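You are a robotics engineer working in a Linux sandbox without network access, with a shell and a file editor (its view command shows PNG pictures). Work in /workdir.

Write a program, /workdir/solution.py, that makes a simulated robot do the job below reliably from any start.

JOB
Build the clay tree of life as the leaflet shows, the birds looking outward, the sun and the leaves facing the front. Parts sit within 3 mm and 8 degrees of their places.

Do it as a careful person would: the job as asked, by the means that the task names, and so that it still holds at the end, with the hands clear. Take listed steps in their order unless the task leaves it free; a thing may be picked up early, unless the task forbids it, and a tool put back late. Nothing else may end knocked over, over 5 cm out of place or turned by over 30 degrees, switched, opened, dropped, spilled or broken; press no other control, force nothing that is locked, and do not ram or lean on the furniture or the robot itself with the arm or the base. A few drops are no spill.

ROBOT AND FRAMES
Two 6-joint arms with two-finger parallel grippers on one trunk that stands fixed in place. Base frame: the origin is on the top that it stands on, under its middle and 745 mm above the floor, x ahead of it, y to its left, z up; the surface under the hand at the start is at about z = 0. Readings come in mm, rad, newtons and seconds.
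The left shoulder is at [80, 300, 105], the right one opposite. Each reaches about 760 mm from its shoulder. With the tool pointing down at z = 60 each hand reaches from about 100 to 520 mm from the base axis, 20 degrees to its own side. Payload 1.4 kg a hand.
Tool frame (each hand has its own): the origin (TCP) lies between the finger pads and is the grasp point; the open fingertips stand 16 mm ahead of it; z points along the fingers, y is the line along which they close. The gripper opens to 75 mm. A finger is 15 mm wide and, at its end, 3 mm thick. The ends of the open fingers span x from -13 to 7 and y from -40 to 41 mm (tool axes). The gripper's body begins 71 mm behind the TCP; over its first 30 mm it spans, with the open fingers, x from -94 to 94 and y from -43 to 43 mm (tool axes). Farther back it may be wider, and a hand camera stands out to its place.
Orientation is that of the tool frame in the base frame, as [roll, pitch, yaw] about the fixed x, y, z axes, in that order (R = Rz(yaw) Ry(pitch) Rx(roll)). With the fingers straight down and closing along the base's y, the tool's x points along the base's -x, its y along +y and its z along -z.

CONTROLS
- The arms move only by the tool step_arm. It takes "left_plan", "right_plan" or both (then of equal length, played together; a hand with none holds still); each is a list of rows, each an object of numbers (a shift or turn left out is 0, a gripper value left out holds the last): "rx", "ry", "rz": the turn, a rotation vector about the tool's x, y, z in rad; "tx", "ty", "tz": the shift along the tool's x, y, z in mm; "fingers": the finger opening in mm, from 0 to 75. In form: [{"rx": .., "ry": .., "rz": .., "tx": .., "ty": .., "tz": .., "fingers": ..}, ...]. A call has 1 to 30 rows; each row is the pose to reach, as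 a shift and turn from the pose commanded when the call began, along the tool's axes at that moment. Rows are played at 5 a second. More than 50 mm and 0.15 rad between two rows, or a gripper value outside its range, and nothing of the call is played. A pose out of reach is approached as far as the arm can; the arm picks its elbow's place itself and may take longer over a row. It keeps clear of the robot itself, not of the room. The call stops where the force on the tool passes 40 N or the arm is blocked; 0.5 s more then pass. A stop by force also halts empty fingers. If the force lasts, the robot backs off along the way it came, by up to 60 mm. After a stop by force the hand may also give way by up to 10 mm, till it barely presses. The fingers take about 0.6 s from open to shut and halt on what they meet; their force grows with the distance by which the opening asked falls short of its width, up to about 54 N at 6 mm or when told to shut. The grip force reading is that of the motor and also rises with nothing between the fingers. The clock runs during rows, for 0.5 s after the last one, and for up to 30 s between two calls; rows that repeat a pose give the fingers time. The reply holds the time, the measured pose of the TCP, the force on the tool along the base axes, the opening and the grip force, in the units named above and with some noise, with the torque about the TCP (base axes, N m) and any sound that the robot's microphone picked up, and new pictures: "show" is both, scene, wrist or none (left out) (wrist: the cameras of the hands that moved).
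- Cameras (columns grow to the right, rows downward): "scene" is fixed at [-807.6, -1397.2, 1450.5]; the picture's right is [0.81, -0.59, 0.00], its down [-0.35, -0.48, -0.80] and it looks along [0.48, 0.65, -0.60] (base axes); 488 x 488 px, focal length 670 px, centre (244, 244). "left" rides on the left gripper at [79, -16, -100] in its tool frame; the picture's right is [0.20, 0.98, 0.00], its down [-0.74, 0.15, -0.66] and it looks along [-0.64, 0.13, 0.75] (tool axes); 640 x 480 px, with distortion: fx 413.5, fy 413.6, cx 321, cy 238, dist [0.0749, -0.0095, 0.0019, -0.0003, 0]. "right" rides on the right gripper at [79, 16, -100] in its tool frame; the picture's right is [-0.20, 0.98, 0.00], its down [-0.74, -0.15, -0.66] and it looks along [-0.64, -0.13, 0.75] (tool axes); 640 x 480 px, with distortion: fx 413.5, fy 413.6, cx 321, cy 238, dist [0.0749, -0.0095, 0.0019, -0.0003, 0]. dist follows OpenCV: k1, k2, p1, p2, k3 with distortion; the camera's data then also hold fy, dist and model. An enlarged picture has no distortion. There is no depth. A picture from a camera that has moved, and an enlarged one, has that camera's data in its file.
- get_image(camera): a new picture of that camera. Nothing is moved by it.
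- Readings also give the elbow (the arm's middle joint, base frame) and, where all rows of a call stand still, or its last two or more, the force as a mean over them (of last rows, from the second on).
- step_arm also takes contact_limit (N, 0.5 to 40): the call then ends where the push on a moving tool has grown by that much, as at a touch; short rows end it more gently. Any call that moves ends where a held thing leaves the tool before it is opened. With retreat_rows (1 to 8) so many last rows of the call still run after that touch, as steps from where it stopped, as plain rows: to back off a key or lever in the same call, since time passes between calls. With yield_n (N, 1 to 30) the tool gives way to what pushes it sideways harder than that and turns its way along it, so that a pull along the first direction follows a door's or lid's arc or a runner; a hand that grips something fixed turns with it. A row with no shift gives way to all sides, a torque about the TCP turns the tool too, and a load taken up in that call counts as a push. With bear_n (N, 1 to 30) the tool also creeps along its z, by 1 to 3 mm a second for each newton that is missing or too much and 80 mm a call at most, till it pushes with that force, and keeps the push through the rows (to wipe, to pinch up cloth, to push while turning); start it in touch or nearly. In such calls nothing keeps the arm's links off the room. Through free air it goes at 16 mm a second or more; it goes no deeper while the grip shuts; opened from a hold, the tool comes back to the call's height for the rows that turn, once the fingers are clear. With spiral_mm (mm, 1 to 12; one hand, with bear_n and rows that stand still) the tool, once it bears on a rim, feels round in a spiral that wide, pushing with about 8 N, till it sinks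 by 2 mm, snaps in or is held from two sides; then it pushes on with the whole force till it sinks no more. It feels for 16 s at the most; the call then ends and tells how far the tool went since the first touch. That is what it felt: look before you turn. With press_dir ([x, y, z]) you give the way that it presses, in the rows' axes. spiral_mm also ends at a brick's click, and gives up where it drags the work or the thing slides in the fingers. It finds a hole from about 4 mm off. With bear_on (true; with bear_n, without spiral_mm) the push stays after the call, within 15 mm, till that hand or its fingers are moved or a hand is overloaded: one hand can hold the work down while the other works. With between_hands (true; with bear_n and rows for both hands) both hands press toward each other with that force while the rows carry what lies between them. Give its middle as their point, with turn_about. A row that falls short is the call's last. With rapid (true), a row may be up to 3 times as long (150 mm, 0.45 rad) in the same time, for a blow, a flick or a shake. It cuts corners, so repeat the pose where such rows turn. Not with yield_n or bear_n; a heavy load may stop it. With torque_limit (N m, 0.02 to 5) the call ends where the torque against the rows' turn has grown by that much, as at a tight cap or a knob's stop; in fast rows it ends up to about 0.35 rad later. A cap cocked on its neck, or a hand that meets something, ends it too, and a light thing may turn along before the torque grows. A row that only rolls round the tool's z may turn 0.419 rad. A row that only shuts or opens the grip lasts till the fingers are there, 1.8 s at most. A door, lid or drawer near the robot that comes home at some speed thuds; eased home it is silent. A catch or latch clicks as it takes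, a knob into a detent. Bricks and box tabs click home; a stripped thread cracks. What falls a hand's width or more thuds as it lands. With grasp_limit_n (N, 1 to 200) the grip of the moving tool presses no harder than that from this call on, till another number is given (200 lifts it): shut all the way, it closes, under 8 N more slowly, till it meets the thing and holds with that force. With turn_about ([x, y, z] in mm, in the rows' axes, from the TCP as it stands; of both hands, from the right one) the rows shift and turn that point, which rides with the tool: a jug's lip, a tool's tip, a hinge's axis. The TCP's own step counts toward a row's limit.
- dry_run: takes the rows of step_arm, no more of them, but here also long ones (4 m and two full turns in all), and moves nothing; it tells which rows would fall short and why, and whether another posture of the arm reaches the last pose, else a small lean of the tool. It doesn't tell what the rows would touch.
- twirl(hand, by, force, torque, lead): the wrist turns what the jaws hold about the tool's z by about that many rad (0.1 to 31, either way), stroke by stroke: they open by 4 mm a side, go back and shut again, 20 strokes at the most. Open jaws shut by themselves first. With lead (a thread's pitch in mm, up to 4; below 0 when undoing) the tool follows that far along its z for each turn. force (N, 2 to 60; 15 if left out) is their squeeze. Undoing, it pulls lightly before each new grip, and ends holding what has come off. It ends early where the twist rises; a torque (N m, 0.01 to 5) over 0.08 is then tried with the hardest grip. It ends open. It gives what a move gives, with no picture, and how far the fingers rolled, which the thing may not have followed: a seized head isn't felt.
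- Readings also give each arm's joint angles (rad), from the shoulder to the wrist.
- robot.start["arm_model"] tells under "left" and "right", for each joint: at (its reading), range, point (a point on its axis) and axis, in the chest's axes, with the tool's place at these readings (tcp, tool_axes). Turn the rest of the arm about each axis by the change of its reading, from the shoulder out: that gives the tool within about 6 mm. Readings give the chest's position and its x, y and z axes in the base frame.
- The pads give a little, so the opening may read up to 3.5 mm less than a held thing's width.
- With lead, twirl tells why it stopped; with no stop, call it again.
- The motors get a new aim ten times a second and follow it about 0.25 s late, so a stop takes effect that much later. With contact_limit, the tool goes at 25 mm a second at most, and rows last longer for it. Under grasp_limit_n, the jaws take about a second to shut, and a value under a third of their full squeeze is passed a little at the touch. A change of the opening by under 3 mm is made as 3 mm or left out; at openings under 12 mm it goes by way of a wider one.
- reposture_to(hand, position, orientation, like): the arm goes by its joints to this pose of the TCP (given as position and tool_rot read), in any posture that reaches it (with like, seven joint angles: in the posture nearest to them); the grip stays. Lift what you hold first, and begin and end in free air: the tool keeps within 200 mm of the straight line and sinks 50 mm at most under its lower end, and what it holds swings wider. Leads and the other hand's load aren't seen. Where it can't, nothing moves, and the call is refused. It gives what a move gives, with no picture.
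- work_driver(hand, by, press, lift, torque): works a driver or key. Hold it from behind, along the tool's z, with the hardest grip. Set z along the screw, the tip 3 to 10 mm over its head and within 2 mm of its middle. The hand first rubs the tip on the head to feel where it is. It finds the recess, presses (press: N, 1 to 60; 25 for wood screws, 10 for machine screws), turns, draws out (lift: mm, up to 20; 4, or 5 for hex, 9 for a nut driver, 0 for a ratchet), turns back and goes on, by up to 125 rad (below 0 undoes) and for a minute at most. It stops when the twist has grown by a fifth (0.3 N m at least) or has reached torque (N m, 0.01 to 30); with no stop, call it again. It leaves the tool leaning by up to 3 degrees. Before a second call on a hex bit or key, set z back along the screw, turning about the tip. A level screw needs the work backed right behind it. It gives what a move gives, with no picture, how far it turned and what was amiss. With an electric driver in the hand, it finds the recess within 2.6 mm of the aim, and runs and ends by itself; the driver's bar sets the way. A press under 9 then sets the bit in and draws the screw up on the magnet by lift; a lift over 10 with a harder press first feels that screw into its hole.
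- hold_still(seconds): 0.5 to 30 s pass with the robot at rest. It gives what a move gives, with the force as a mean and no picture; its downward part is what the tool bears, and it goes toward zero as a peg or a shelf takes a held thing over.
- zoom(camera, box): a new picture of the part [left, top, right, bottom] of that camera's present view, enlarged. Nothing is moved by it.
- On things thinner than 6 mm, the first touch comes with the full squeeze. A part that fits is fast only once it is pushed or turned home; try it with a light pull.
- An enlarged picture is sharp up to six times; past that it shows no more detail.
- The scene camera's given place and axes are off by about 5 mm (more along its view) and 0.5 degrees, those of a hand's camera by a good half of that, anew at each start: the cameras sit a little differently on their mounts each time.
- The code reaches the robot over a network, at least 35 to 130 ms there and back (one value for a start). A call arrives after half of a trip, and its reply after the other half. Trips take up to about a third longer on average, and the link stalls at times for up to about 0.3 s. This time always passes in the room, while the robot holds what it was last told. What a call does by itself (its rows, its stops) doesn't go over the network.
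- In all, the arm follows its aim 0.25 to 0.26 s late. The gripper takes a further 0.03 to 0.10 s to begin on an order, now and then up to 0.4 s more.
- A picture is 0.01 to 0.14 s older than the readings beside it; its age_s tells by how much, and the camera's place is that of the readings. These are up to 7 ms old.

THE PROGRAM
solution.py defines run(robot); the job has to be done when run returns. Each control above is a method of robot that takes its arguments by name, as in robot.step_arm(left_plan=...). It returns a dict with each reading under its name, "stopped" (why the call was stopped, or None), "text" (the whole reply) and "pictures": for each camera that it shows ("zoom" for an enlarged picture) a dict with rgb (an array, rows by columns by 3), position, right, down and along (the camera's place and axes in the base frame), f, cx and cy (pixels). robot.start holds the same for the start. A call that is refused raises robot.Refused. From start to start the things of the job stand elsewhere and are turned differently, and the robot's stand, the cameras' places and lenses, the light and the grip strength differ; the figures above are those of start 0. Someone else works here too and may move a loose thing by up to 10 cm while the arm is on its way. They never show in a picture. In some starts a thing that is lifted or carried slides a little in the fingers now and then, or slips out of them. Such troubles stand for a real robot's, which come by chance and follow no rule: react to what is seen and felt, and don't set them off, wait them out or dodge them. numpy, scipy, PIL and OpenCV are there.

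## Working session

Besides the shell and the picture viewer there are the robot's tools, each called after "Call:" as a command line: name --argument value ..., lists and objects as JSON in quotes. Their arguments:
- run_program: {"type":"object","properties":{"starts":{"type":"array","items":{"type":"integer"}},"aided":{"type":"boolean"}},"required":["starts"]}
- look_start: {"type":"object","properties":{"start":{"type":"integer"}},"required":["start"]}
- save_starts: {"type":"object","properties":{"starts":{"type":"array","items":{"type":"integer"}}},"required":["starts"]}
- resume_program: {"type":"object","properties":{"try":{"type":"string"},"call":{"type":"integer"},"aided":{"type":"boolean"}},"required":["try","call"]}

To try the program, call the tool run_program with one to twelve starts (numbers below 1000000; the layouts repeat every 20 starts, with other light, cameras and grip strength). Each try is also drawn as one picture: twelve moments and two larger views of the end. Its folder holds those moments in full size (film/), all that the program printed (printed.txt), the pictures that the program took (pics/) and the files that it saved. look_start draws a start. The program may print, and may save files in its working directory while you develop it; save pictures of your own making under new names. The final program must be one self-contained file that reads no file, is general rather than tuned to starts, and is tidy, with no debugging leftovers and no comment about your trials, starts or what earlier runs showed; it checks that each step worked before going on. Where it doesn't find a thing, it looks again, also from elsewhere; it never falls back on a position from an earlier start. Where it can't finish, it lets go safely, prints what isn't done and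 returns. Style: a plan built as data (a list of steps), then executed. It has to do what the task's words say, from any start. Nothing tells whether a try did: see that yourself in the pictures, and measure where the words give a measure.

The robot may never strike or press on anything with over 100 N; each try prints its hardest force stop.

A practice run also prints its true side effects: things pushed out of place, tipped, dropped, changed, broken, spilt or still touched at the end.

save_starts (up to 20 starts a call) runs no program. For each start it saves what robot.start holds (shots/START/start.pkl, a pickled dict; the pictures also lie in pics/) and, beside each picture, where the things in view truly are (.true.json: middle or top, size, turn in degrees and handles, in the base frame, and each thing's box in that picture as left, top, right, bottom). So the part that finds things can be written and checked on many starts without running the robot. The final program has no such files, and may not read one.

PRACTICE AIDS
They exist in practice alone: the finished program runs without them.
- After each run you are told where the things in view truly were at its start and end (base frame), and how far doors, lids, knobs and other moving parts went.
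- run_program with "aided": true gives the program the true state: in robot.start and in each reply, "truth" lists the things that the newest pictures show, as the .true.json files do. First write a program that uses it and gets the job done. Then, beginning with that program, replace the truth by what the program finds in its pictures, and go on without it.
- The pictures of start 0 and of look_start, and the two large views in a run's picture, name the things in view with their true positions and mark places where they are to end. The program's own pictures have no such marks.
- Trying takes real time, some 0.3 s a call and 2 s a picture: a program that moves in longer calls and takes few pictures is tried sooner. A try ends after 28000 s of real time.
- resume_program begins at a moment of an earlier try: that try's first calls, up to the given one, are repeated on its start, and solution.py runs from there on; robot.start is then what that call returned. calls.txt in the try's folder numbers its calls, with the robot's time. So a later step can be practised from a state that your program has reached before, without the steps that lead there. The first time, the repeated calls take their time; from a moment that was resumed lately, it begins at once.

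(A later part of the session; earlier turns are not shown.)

```bash
cd /workdir; ls; ls runs | tail -8; wc -l src/*; ls runs/022_start6; grep -E "DROP|PRINT|TAKE|REDIRECT|text" runs/022_start6/log.txt | cut -c1-260 | head -80
```

```text
__pycache__
dev
pics
runs
shots
solution.py
src
start0
021_start56
021_start57
021_start58
021_start59
022_start4
022_start5
022_start6
022_start7
   127 src/a_geometry.py
   141 src/b_mesh.py
    98 src/c_models.py
   297 src/d_vision.py
    68 src/d_zgrid.py
   351 src/e_arm.py
   215 src/f_room.py
    70 src/g_plan.py
   335 src/h_carry.py
   245 src/i_find.py
    86 src/i_sight.py
   215 src/j_work.py
   220 src/k_job.py
  2468 total
calls.txt
film.png
log.pkl
log.txt
printed.txt
solution.py
state_0.pkl
state_1.pkl
state_2.pkl
state_c1007.pkl
state_c177.pkl
state_c219.pkl
state_c286.pkl
state_c298.pkl
state_c373.pkl
state_c387.pkl
state_c393.pkl
state_c461.pkl
state_c526.pkl
state_c596.pkl
state_c608.pkl
state_c615.pkl
state_c691.pkl
state_c706.pkl
state_c76.pkl
state_c783.pkl
state_c798.pkl
state_c815.pkl
state_c891.pkl
state_c941.pkl
truth.txt
[0] DROPS ['apple', 'long bough', 'pear']
[61] TAKE pear [350.8 405.1 15.5] left yaw 92 w 24 at [0.  0.9 12.9] pitch 50 roll 0 cost 6.77 lies 0.48 
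[74] DROP pear at [365.1 250.5 85.1] 9 of 17
[76] PRINT Setback: forced slip.
[143] TAKE pear [285.6 270.2 16.5] right yaw 147 w 6.00 at [1.7 1. -7. ] pitch 90 roll 0 cost 7.91 lies 118.10 
[161]  REDIRECT to HANDOVER at [274.1 -53.1 215.8] cost 8.90
[164] TAKE pear [263. -44.4 198.8] left yaw 133 w 24 at [-0.2 0.2 12.8] pitch 35 roll 0 cost 0 lies 99.45 FROM HAND
[178]  REDIRECT to trunk [318.9 135.7 20. ] tilt 0.00 cost 3.03
[203] TAKE apple [350.7 -283.5  15.5] right yaw -72 w 25.50 at [0.4 -1.4 12.7] pitch 45 roll 0 cost 7.80 lies 0.71 
[217] DROP apple at [375.1 -188.1  84.1] 7 of 21
[219] PRINT Setback: forced slip.
[286] TAKE apple [462.8 -222.4  13.7] right yaw 73 w 6.00 at [-3. -1.8 -7. ] pitch 90 roll 0 cost 8.21 lies 94.07 
[298] PRINT Setback: the fingers did not close on the apple.
[373] TAKE apple [424.1 -285.1  22.7] right yaw -4 w 6.00 at [1.9 0.5 -7. ] pitch 90 roll 0 cost 7.30 lies 129.77 
[387] PRINT Setback: the fingers did not close on the apple.
[391] TAKE apple [424. -285.4  22.5] right yaw -3 w 6.00 at [1.9 0.5 -7. ] pitch 90 roll 0 cost 7.30 lies 130.74 
[393] PRINT Setback: the apple is not where it was.
[461] TAKE apple [426. -310.1  12.5] right yaw -12 w 28.00 at [-3.8 0. 15.2] pitch 45 roll 0 cost 6.00 lies 91.73 
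[481]  REDIRECT to trunk [319.  55.5 20. ] tilt 0.00 cost 1.80
[512] TAKE long bough [480.5 315.6  0.2] left yaw -75 w 37 at [-0.4 1.4 15. ] pitch 45 roll 0 cost 5.20 lies 0.06 
[524] DROP long bough at [469.4 248.5 131.6] 6 of 18
[525] text step_arm ['heard: thud']
[526] PRINT Setback: forced slip.
[596] TAKE long bough [464.4 244.4 -0.1] left yaw -50 w 37 at [-0.  1.4 15. ] pitch 45 roll 0 cost 4.45 lies 0.28 
[608] PRINT Setback: the fingers did not close on the long bough.
[614] text step_arm ['stops so far: 1, the hardest at 40 N', 'stopped in row 5 (left hand): the force on the tool passed its limit at 40 N (the readings are from after the stop); the commanded pose is now the measured one']
[615] text reposture_to ['stops so far: 1, the hardest at 40 N']
[615] PRINT Setback: the left arm stopped: stopped in row 5 (left hand): the force on the tool passed its limit at 40 N (the readings are from after the stop); the commanded pose is now the measured one.
[616] text step_arm ['stops so far: 1, the hardest at 40 N']
[617] text step_arm ['stops so far: 1, the hardest at 40 N']
[618] text step_arm ['stops so far: 1, the hardest at 40 N']
[619] text step_arm ['stops so far: 1, the hardest at 40 N']
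[620] text step_arm ['stops so far: 1, the hardest at 40 N']
[621] text step_arm ['stops so far: 1, the hardest at 40 N']
[622] text step_arm ['stops so far: 1, the hardest at 40 N']
[623] text step_arm ['stops so far: 1, the hardest at 40 N']
[624] text step_arm ['stops so far: 1, the hardest at 40 N']
[625] text step_arm ['stops so far: 1, the hardest at 40 N']
[626] text step_arm ['stops so far: 1, the hardest at 40 N']
[627] text step_arm ['stops so far: 1, the hardest at 40 N']
[628] text step_arm ['stops so far: 1, the hardest at 40 N']
[630] text step_arm ['stops so far: 1, the hardest at 40 N']
[632] text step_arm ['stops so far: 1, the hardest at 40 N']
[634] text step_arm ['stops so far: 1, the hardest at 40 N']
[636] text step_arm ['stops so far: 1, the hardest at 40 N']
[638] text step_arm ['stops so far: 1, the hardest at 40 N']
[639] text step_arm ['stops so far: 1, the hardest at 40 N']
[641] text step_arm ['stops so far: 1, the hardest at 40 N']
[642] text step_arm ['stops so far: 1, the hardest at 40 N']
[644] text step_arm ['stops so far: 1, the hardest at 40 N']
[646] text step_arm ['stops so far: 1, the hardest at 40 N']
[648] text step_arm ['stops so far: 1, the hardest at 40 N']
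[650] text step_arm ['stops so far: 1, the hardest at 40 N']
[651] text step_arm ['stops so far: 1, the hardest at 40 N']
[653] text step_arm ['stops so far: 1, the hardest at 40 N']
[655] text step_arm ['stops so far: 1, the hardest at 40 N']
[657] text step_arm ['stops so far: 1, the hardest at 40 N']
[658] text step_arm ['stops so far: 1, the hardest at 40 N']
[660] text step_arm ['stops so far: 1, the hardest at 40 N']
[661] text step_arm ['stops so far: 1, the hardest at 40 N']
[663] text step_arm ['stops so far: 1, the hardest at 40 N']
[665] text step_arm ['stops so far: 1, the hardest at 40 N']
[667] text step_arm ['stops so far: 1, the hardest at 40 N']
[669] text step_arm ['stops so far: 1, the hardest at 40 N']
[670] text step_arm ['stops so far: 1, the hardest at 40 N']
[672] text step_arm ['stops so far: 1, the hardest at 40 N']
[674] text step_arm ['stops so far: 1, the hardest at 40 N']
[676] text step_arm ['stops so far: 1, the hardest at 40 N']
[678] text step_arm ['stops so far: 1, the hardest at 40 N']
[680] text step_arm ['stops so far: 1, the hardest at 40 N']
[682] text step_arm ['stops so far: 1, the hardest at 40 N']
[684] text step_arm ['stops so far: 1, the hardest at 40 N']
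[686] text step_arm ['stops so far: 1, the hardest at 40 N']
[688] text step_arm ['stops so far: 1, the hardest at 40 N']
[689] text step_arm ['stops so far: 1, the hardest at 40 N']
[691] text step_arm ['stops so far: 1, the hardest at 40 N']
[691] TAKE long bough [476.1 239.6 -0. ] left yaw -54 w 37 at [-0.  1.4 15. ] pitch 45 roll 0 cost 4.46 lies 0.27 
[692] text step_arm ['stops so far: 1, the hardest at 40 N']
[693] text step_arm ['stops so far: 1, the hardest at 40 N']
[695] text step_arm ['stops so far: 1, the hardest at 40 N']
```

```bash
cd /workdir; cat src/k_job.py src/j_work.py
```

```text
# --------------------------------------------------------------------------- the whole job

PATIENCE = 16      # setbacks in all, or attempts at one step, after which the job is given up
DEPTHS = 292, 368  # mm ahead of the robot between which both hands reach all round the tree
SPAN = 183         # mm that the tree needs between its post and the parts that are set out to its sides


class Job:
    def __init__(self, robot):
        self.room = Room([Arm(robot, side) for side in ('left', 'right')])
        self.troubles = Setback, robot.Refused, ValueError, LookupError
        self.built, self.carry, self.surveyed = {}, NO_CARRY, False

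    def seat_of(self, step):
        peg = KINDS[step.kind].peg
        return Seat(self.built[step.onto], Pose(step.at, about(Z, step.yaw)), step.mouth - step.at[2] + peg, peg)

    def remaining(self):
        return [step for step in PLAN if step.name not in self.built]

    def loose(self, kind=None):
        return [thing for thing in self.room.things if kind in (None, thing.kind) and thing not in self.built.values()]

    def holding(self):
        return any(arm.held for arm in self.room.arms)

    def in_hand(self, thing):
        return thing.carrier in self.room.arms

    def measure_tree(self, pictures):
        """Measure each part of the tree anew; those that are gone or don't sit right no longer count as built."""
        for step in PLAN:
            thing = self.built.get(step.name)
            if thing:
                seen = fit_in(pictures, thing.kind, thing.pose, 2, self.room.screens(thing, *self.room.arms))
                place = thing.place
                if seen.score > SEEN:
                    thing.put(seen.pose, thing.carrier)
                if step.kind in BOUGHS and thing.seat.holds(thing, 2.5):
                    thing.place = Pose(place.p, about(Z, thing.place.yaw))
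                elif thing.seat.holds(thing, 2.5) and (seen.score > SEEN or seen.count < GLIMPSE):
                    thing.place = place
                elif not any(later.name in self.built for later in PLAN if later.onto == step.name):
                    del self.built[step.name]

    def adopt(self):
        """Count as built the next parts, if they are found in their places."""
        for step in self.remaining():
            seat = self.seat_of(step)
            thing = next((t for t in self.loose(step.kind) if not self.in_hand(t) and seat.holds(t)), None)
            if not thing:
                return
            thing.put(thing.pose, seat.support)
            self.built[step.name], thing.seat = thing, seat

    def survey(self, spots, counts):
        """Find the trunk, what is on it, and every part that is not."""
        room, survey, known = self.room, Survey(self.room, spots), []
        for count in counts:
            survey.take(count)
            if 'trunk' not in self.built and not survey.match_frames():
                continue
            pictures = survey.pictures()
            volume, trunk = Volume(pictures), self.built.get('trunk')
            place = find_trunk(pictures, volume, trunk, room.screens(trunk, *room.arms))
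            if not place:
                continue
            self.built.setdefault('trunk', Thing('trunk', place)).put(on_mat(place))
            self.measure_tree(pictures)
            known = [*self.built.values(), *(t for t in self.loose() if self.in_hand(t) or not survey.covers(t))]
            wanted = Counter(step.kind for step in PLAN) - Counter(thing.kind for thing in known)
            room.things = known + find_parts(pictures, volume, wanted, known, room.things)
            if len(room.things) > len(PLAN):
                break
        if not known:
            raise Lost('the trunk is not to be seen')
        if not room.racks:
            self.lay_out(volume)
        self.adopt()
        self.surveyed = True

    def survey_tree(self):
        self.survey(self.built['trunk'].pose(TREE_SPOTS), (4, 3))

    def lay_out(self, volume):
        """From where the parts are set out, tell the racks, the mat and the room round it."""
        room, places = self.room, np.array([thing.pose.p for thing in self.room.things])
        room.racks, room.floor = racks_under(self.loose()), 0
        room.spots = combinations(*map(np.arange, places.min(0)[:2], places.max(0)[:2] + 1, (30, 30)), [0]).T
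        cloud = room.obstacles().data[:-1, :2]
        room.area = np.array([cloud.min(0), cloud.max(0) + [40, 0]])
        room.area[:, 1] = [volume.bare_until(room.area, side) for side in (0, 1)]

    def trunk_shift(self):
        """The shift that brings the trunk to where the tree can be built, if it stands elsewhere and its post is free."""
        rows, at = np.sort([rack.pose.p[1] for rack in self.room.racks]), self.built['trunk'].pose.p[:2]
        low, high = np.c_[DEPTHS, rows[np.diff(rows).argmax():][:2] + [SPAN, -SPAN]]
        if (np.clip(at, low, high) != at).any() and (high - low > 50).all() and 'bead' not in self.built and not self.holding():
            return np.r_[np.clip(at, low + 25, high - 25) - at, 0]

    def fetch(self, step, seat):
        """Take up a part for a step. False if the way on from there has yet to be found."""
        outward, last = seat.pose().p - self.built['trunk'].pose.p, self.carry.thing
        parts = sorted(self.loose(step.kind), key=lambda thing: (thing is not last, -thing.pose.p[1] * outward[1]))
        if not parts:
            raise Lost(f'no {step.kind} is to be seen')
        for thing in parts:
            carry = Planner(self.room, thing, seat).fetch()
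            if carry.arm:
                self.carry = carry
                return take(self.room, carry) and carry.target
        raise Setback(f'no hand can take the {step.kind}')

    def redirect(self, seat=None):
        """Find the way on for the part as it lies in the hand: toward a seat if there is one, or else onto the mat."""
        room, arm, thing = self.room, self.carry.arm, self.carry.thing
        planner, carry, seen = Planner(room, thing, seat), NO_CARRY, measure_hold(room, arm)
        arm.forget_nudges()
        hold = self.carry._replace(grasp=thing.place.inverse())
        if seen and seat:
            carry = planner.relabelled(*planner.way_on(hold))
        stops = mat_stops(room, thing, rests_of(thing.kind)[bool(KINDS[thing.kind].peg):], 60)
        self.carry = next(filter(attrgetter('arm'), chain([carry], (planner.onward(hold, stop) for stop in stops))), hold)
        if self.carry is hold:
            raise Setback(f'there is no place for the {thing.kind} as it lies in the hand')

    def work_on(self, step):
        seat = self.seat_of(step)
        if self.holding() or not self.fetch(step, seat):
            self.redirect(seat)
        if isinstance(self.carry.target, Carry):
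            try:
                hand_over(self.room, self.carry)
            finally:
                self.carry = self.carry if self.carry.arm.held else self.carry.target
            return
        Placing(self.room, self.carry).run()
        if self.carry.target is seat:
            self.built[step.name] = self.carry.thing

    def inspect(self):
        """Look the finished tree over. Where a bough has swung, its last part is to be seated again."""
        self.survey_tree()
        for name in BOUGHS:
            last = [step for step in PLAN if name in (step.onto, self.onto(step.onto))][-1]
            reach = max(step.at[1] for step in PLAN if step.onto == name)
            if name in self.built and abs(np.radians(self.built[name].place.yaw)) * reach > 1.6:
                self.built.pop(last.name, None)

    @staticmethod
    def onto(name):
        return next((step.onto for step in PLAN if step.name == name), None)

    def get_clear(self):
        """After a setback: note what is no longer held, and draw both hands out of whatever they are in."""
        room = self.room
        for arm in room.arms:
            arm.set_fingers(None)
            if arm.held and arm.gap < 3:
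                room.things.remove(arm.held)
                arm.held, self.surveyed = None, False
            if not arm.held and arm.squeeze > 2:
                arm.release(min(arm.gap + SLACK, OPEN))
            for _ in range(8):
                if room.clearance(arm, arm.posture, room.obstacles(), arm.gap, company=False)[0] > 6:
                    break
                arm.inch(arm.pose.shifted(20 * Z) if arm.held else along_fingers(arm.pose, -20), learn=False)
            arm.forget_nudges()

    def advance(self):
        """Do the next thing that is to be done. True when all is done."""
        if not self.surveyed:
            self.survey(*((WIDE_SPOTS, (14, 6, 6)) if self.room.things else (MAT_SPOTS, (12, 5, 5))))
        elif (shift := self.trunk_shift()) is not None:
            shift_trunk(self.room, self.built['trunk'], shift)
            self.survey_tree()
        elif self.remaining():
            self.work_on(self.remaining()[0])
        else:
            self.inspect()
            return not self.remaining()

    def stand_down(self):
        """Set down what is still held, and take the hands out of the way."""
        with suppress(*self.troubles):
            self.get_clear()
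            if self.holding():
                self.redirect()
                Placing(self.room, self.carry).run()
        for arm in self.room.arms:
            with suppress(*self.troubles):
                self.room.park(arm)

    def run(self):
        """True if the tree is built and was found in order."""
        for arm in self.room.arms:
            arm.anchor()
        attempts, setbacks, troubled = Counter(), Counter(), False
        while setbacks.total() < PATIENCE and attempts[stage := len(self.built)] < PATIENCE:
            attempts[stage] += 1
            try:
                if troubled:
                    self.get_clear()
                    troubled = False
                if self.advance():
                    return True
            except self.troubles as trouble:
                print(f'Setback: {trouble}.')
                setbacks[stage], troubled = setbacks[stage] + 1, True
                self.surveyed &= not isinstance(trouble, Lost) and setbacks[stage] % 2
        self.stand_down()
        return False


def run(robot):
    job = Job(robot)
    if job.run():
        print('The tree is built.')
    else:
        print(f'Not done: {", ".join(step.name for step in job.remaining()) or "the last look over the tree"}.')
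# --------------------------------------------------------------------------- taking and seating a part

GRIP_FORCE = 20.0     # N
CUBE = combinations(*[(-1, 1)] * 3).T


def close_look(room, arm, thing, doubt, searches, other_guesses=()):
    """Correct a thing's pose by an enlarged picture from one hand. False if it isn't there."""
    picture = arm.look_at(thing.box(searches[-1] + 3))
    return Sightings(room, {arm: picture}, doubt).find(arm, thing, searches, WHOLE, other_guesses)


def measure_hold(room, arm):
    """Measure how a part lies in the hand. False if that can't be made out."""
    return close_look(room, arm, arm.held, NEAR, (3, 9), slips_of(arm))


def held_as_planned(carry):
    slip, middle = carry.grasp * carry.thing.place, carry.grasp.p[2] * Z
    spin = 0 if KINDS[carry.thing.kind].spins == ROUND else slip.yaw
    return max(slip.tilt, abs(spin)) < 5 and length(slip(middle) - middle) < 4


def grip(room, carry):
    """Find a part from close by, and close the fingers on it."""
    arm, thing = carry.arm, carry.thing
    opening, middle, before = min(carry.width + SLACK, OPEN), carry.grasp.p[2] * Z, thing.pose
    room.travel(arm, carry.start, opening)
    if not close_look(room, arm, thing, FAR, (5, 10), petal_turns(thing.kind, thing.pose)[1:]):
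        if is_loose(thing) and thing.carrier not in room.arms:
            room.things.remove(thing)
        raise Lost(f'the {thing.kind} is not where it was')
    tool = thing.pose * carry.grasp
    if KINDS[thing.kind].spins == ROUND:
        swing = turn_onto(before.up, thing.pose.up if lies(before) else before.up)
        tool = (before * carry.grasp).turned(swing, before(middle)).shifted(thing.pose(middle) - before(middle))
    arm.settle(along_fingers(tool, -22), 3)
    arm.settle(tool, 1.7, tries=6)
    with suppress(Setback):     # a part that shifts as the fingers meet it ends the call
        arm.set_fingers(0, grasp_limit_n=GRIP_FORCE)
    arm.set_fingers(None)
    if not -6 < arm.gap - carry.width < 4:
        raise Setback(f'the fingers did not close on the {thing.kind}')
    thing.put(thing.pose, arm)
    arm.held = thing


def take(room, carry):
    """Grip a part and lift it clear. False if it then doesn't lie in the hand as it should."""
    arm, thing = carry.arm, carry.thing
    grip(room, carry)
    rise, thing.seat = lift_for(thing) * (Z if lies(thing.pose) else thing.pose.up), None
    arm.inch(arm.pose.shifted(rise), 2, learn=False)
    seen = measure_hold(room, arm)
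    arm.forget_nudges()
    return seen and held_as_planned(carry)


def hand_over(room, offer):
    """Hold a part out to the other hand, and let that one take it."""
    room.travel(offer.arm, offer.arrival)
    measure_hold(room, offer.arm)
    try:
        grip(room, offer.target)
    finally:
        leaving = offer if offer.target.arm.held else offer.target
        leaving.arm.release(min(leaving.width + SLACK, OPEN))
        draw_back(leaving.arm, ARMS_LENGTH)
        for arm in room.arms:
            arm.forget_nudges()


def shift_trunk(room, trunk, by):
    """Carry the trunk a little way by its post, only just clear of the mat."""
    place = Seat(room.mat, trunk.pose.shifted(by), 0, 0)
    carry = Planner(room, trunk, place).carry(trunk.pose, place)
    if not carry.arm:
        raise Setback('no hand reaches the trunk')
    grip(room, carry)
    arm, start, bias = carry.arm, carry.arm.pose, carry.arm.bias
    try:
        for way in (8 * Z, by + 8 * Z, by):
            arm.settle(start.shifted(way), 3)
    finally:
        trunk.put(on_mat(trunk.pose))
        arm.bias = bias
        arm.release(carry.width + 2 * SLACK)
    draw_back(arm)
    arm.forget_nudges()


class Placing:
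    """Brings the part in a hand onto a seat, while the other hand's camera watches from the side."""

    def __init__(self, room, carry):
        self.room, self.carry, self.seat = room, carry, carry.target
        self.arm, self.watcher, self.thing = carry.arm, room.other(carry.arm), carry.thing
        self.tree = [thing for thing in with_carriers(self.seat.support)[::-1] if thing.kind in ('trunk', *BOUGHS)]
        self.bough = self.tree[1] if len(self.tree) > 1 else None

    @property
    def mouth(self):
        return self.seat.support.pose(self.seat.mouth)

    @property
    def error(self):
        return self.seat.error_of(self.thing)

    def aim(self, height):
        """The tool's pose that has the part at a height over the seat."""
        return self.seat.pose(height) * self.seat.spin_for(self.thing) * self.thing.place.inverse()

    def arrive(self):
        """Post the watcher across the line of sight of the carrying hand's camera, then bring the part."""
        room, arm, arrival = self.room, self.arm, self.carry.arrival
        own = unit((self.mouth - arm.tool_at(arrival)(arm.calibration.mount.p)) * [1, 1, 0])

        def cost(sight):
            slope = np.degrees(np.arcsin(-unit(sight)[:, 2]))
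            return 4 * np.abs(unit(sight * [1, 1, 0]) @ own) ** 2 + np.abs(slope - 25) / 15 + length(sight) / 200

        seated = arm.tool_at(arrival).shifted(-(self.seat.rise + HOVER) * Z)
        stations = [arrival] + [arm.solve(tool, arrival)[0] for tool in (seated, along_fingers(seated, -BACK_OFF))]
        for _ in range(3):
            if not room.view(self.watcher, self.mouth, (220, 280, 350, 430), cost, stations):
                room.park(self.watcher)
                continue
            post = self.watcher.posture
            if np.abs(arm.posture - arrival).max() > .1:
                self.view_tree([self.watcher], FAR, (5, 11))
                room.travel(arm, arrival, check=lambda: self.view_tree([self.watcher, arm], FAR, (5, 11)))
            if np.abs(self.watcher.posture - post).max() < .1:
                return
        raise Setback('the other hand finds no place to watch from')

    def view_tree(self, eyes, doubt, searches):
        """Measure the trunk, and the bough under the seat, in whole pictures from some hands."""
        if self.tree:
            seen = Sightings(self.room, {eye: eye.look() for eye in eyes}, doubt)
            found = [seen.find(eye, thing, searches) for thing in self.tree for eye in eyes]
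            if False in found and True not in found:
                raise Lost('the trunk is not where it was')

    def sight(self, doubt, searches):
        """Measure the part against its seat, in an enlarged picture from each hand."""
        arm, thing, support = self.arm, self.thing, self.seat.support
        focus = self.seat.mouth, 6 if support in self.room.racks else 45
        framed = np.r_[self.mouth + 24 * CUBE, thing.pose(15 * Z) + 24 * CUBE]
        seen = Sightings(self.room, {eye: eye.look_at(framed) for eye in (arm, self.watcher)}, doubt)
        part = seen.find(arm, thing, (0, *searches), WHOLE, slips_of(arm) if arm.held else ())
        if not any([seen.find(eye, support, searches, focus) for eye in seen.pictures]) and arm.held:
            raise Lost(f'the {support.kind} is not where it was')
        if not (seen.find(self.watcher, thing, searches) or part):
            raise Lost(f'the {thing.kind} is not to be seen at its seat')

    def line_up(self):
        """Hold the part just over the mouth."""
        for within in (.9, 1.0, 1.2, 1.4):
            self.arm.settle(self.aim(self.seat.rise + 3), (.9, .9, 2))
            self.sight(NEAR, (0, 4))
            if length(self.error.p[:2]) < within and self.error.tilt < 1.5:
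                return

    def enter(self):
        self.view_tree([self.watcher, self.arm], FAR, (5, 11))
        for _ in range(4):
            self.sight(FAR, (5, 11))
            self.line_up()
            self.arm.inch(self.aim(self.seat.rise - 7), .9, learn=False)
            self.sight(NEAR, (0, 4))
            if self.error.p[2] < self.seat.rise - 4 and length(self.error.p[:2]) < 2:
                return
            self.arm.inch(self.aim(self.seat.rise + HOVER), learn=False)
        raise Setback(f'the {self.thing.kind} does not go onto its seat')

    def square_bough(self):
        """A bough has play on the post: draw it square to the trunk by the part that is now in its hole."""
        lead = np.zeros(3)
        for _ in range(8):
            self.view_tree([self.watcher, self.arm], NEAR, (0, 4))
            tool, aim, back = self.arm.pose, self.aim(2 * DROP), about(Z, -self.bough.place.yaw)
            swing = tool.turned(back, self.bough.pose.p).p - tool.p
            if length(swing) < .9:
                return
            self.arm.inch(Pose([*(tool.p + swing + lead)[:2], aim.p[2]], back @ aim.R), 1.2, learn=False)
            lead = lead * (lead @ swing > 0) + .5 * unit(swing)

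    def let_go(self):
        arm, thing, seat = self.arm, self.thing, self.seat
        arm.release(min(self.carry.width + SLACK, OPEN))
        thing.seat = seat
        thing.put(seat.pose() * seat.spin_for(thing), seat.support)
        draw_back(arm)

    def run(self):
        arm, thing, seat = self.arm, self.thing, self.seat
        if seat.rise:
            self.arrive()
            self.enter()
        else:
            self.room.travel(arm, self.carry.arrival)
            measure_hold(self.room, arm)
            arm.settle(self.aim(6), 2)
        arm.inch(self.aim(DROP), 2, learn=False)
        if self.bough and length((self.mouth - self.bough.pose.p)[:2]) > 75:
            self.square_bough()
        self.let_go()
        if seat.rise:
            self.sight(NEAR, (0, 4))
        for hand in self.room.arms:
            hand.forget_nudges()
        if not seat.holds(thing):
            raise Setback(f'the {thing.kind} does not sit right')
```

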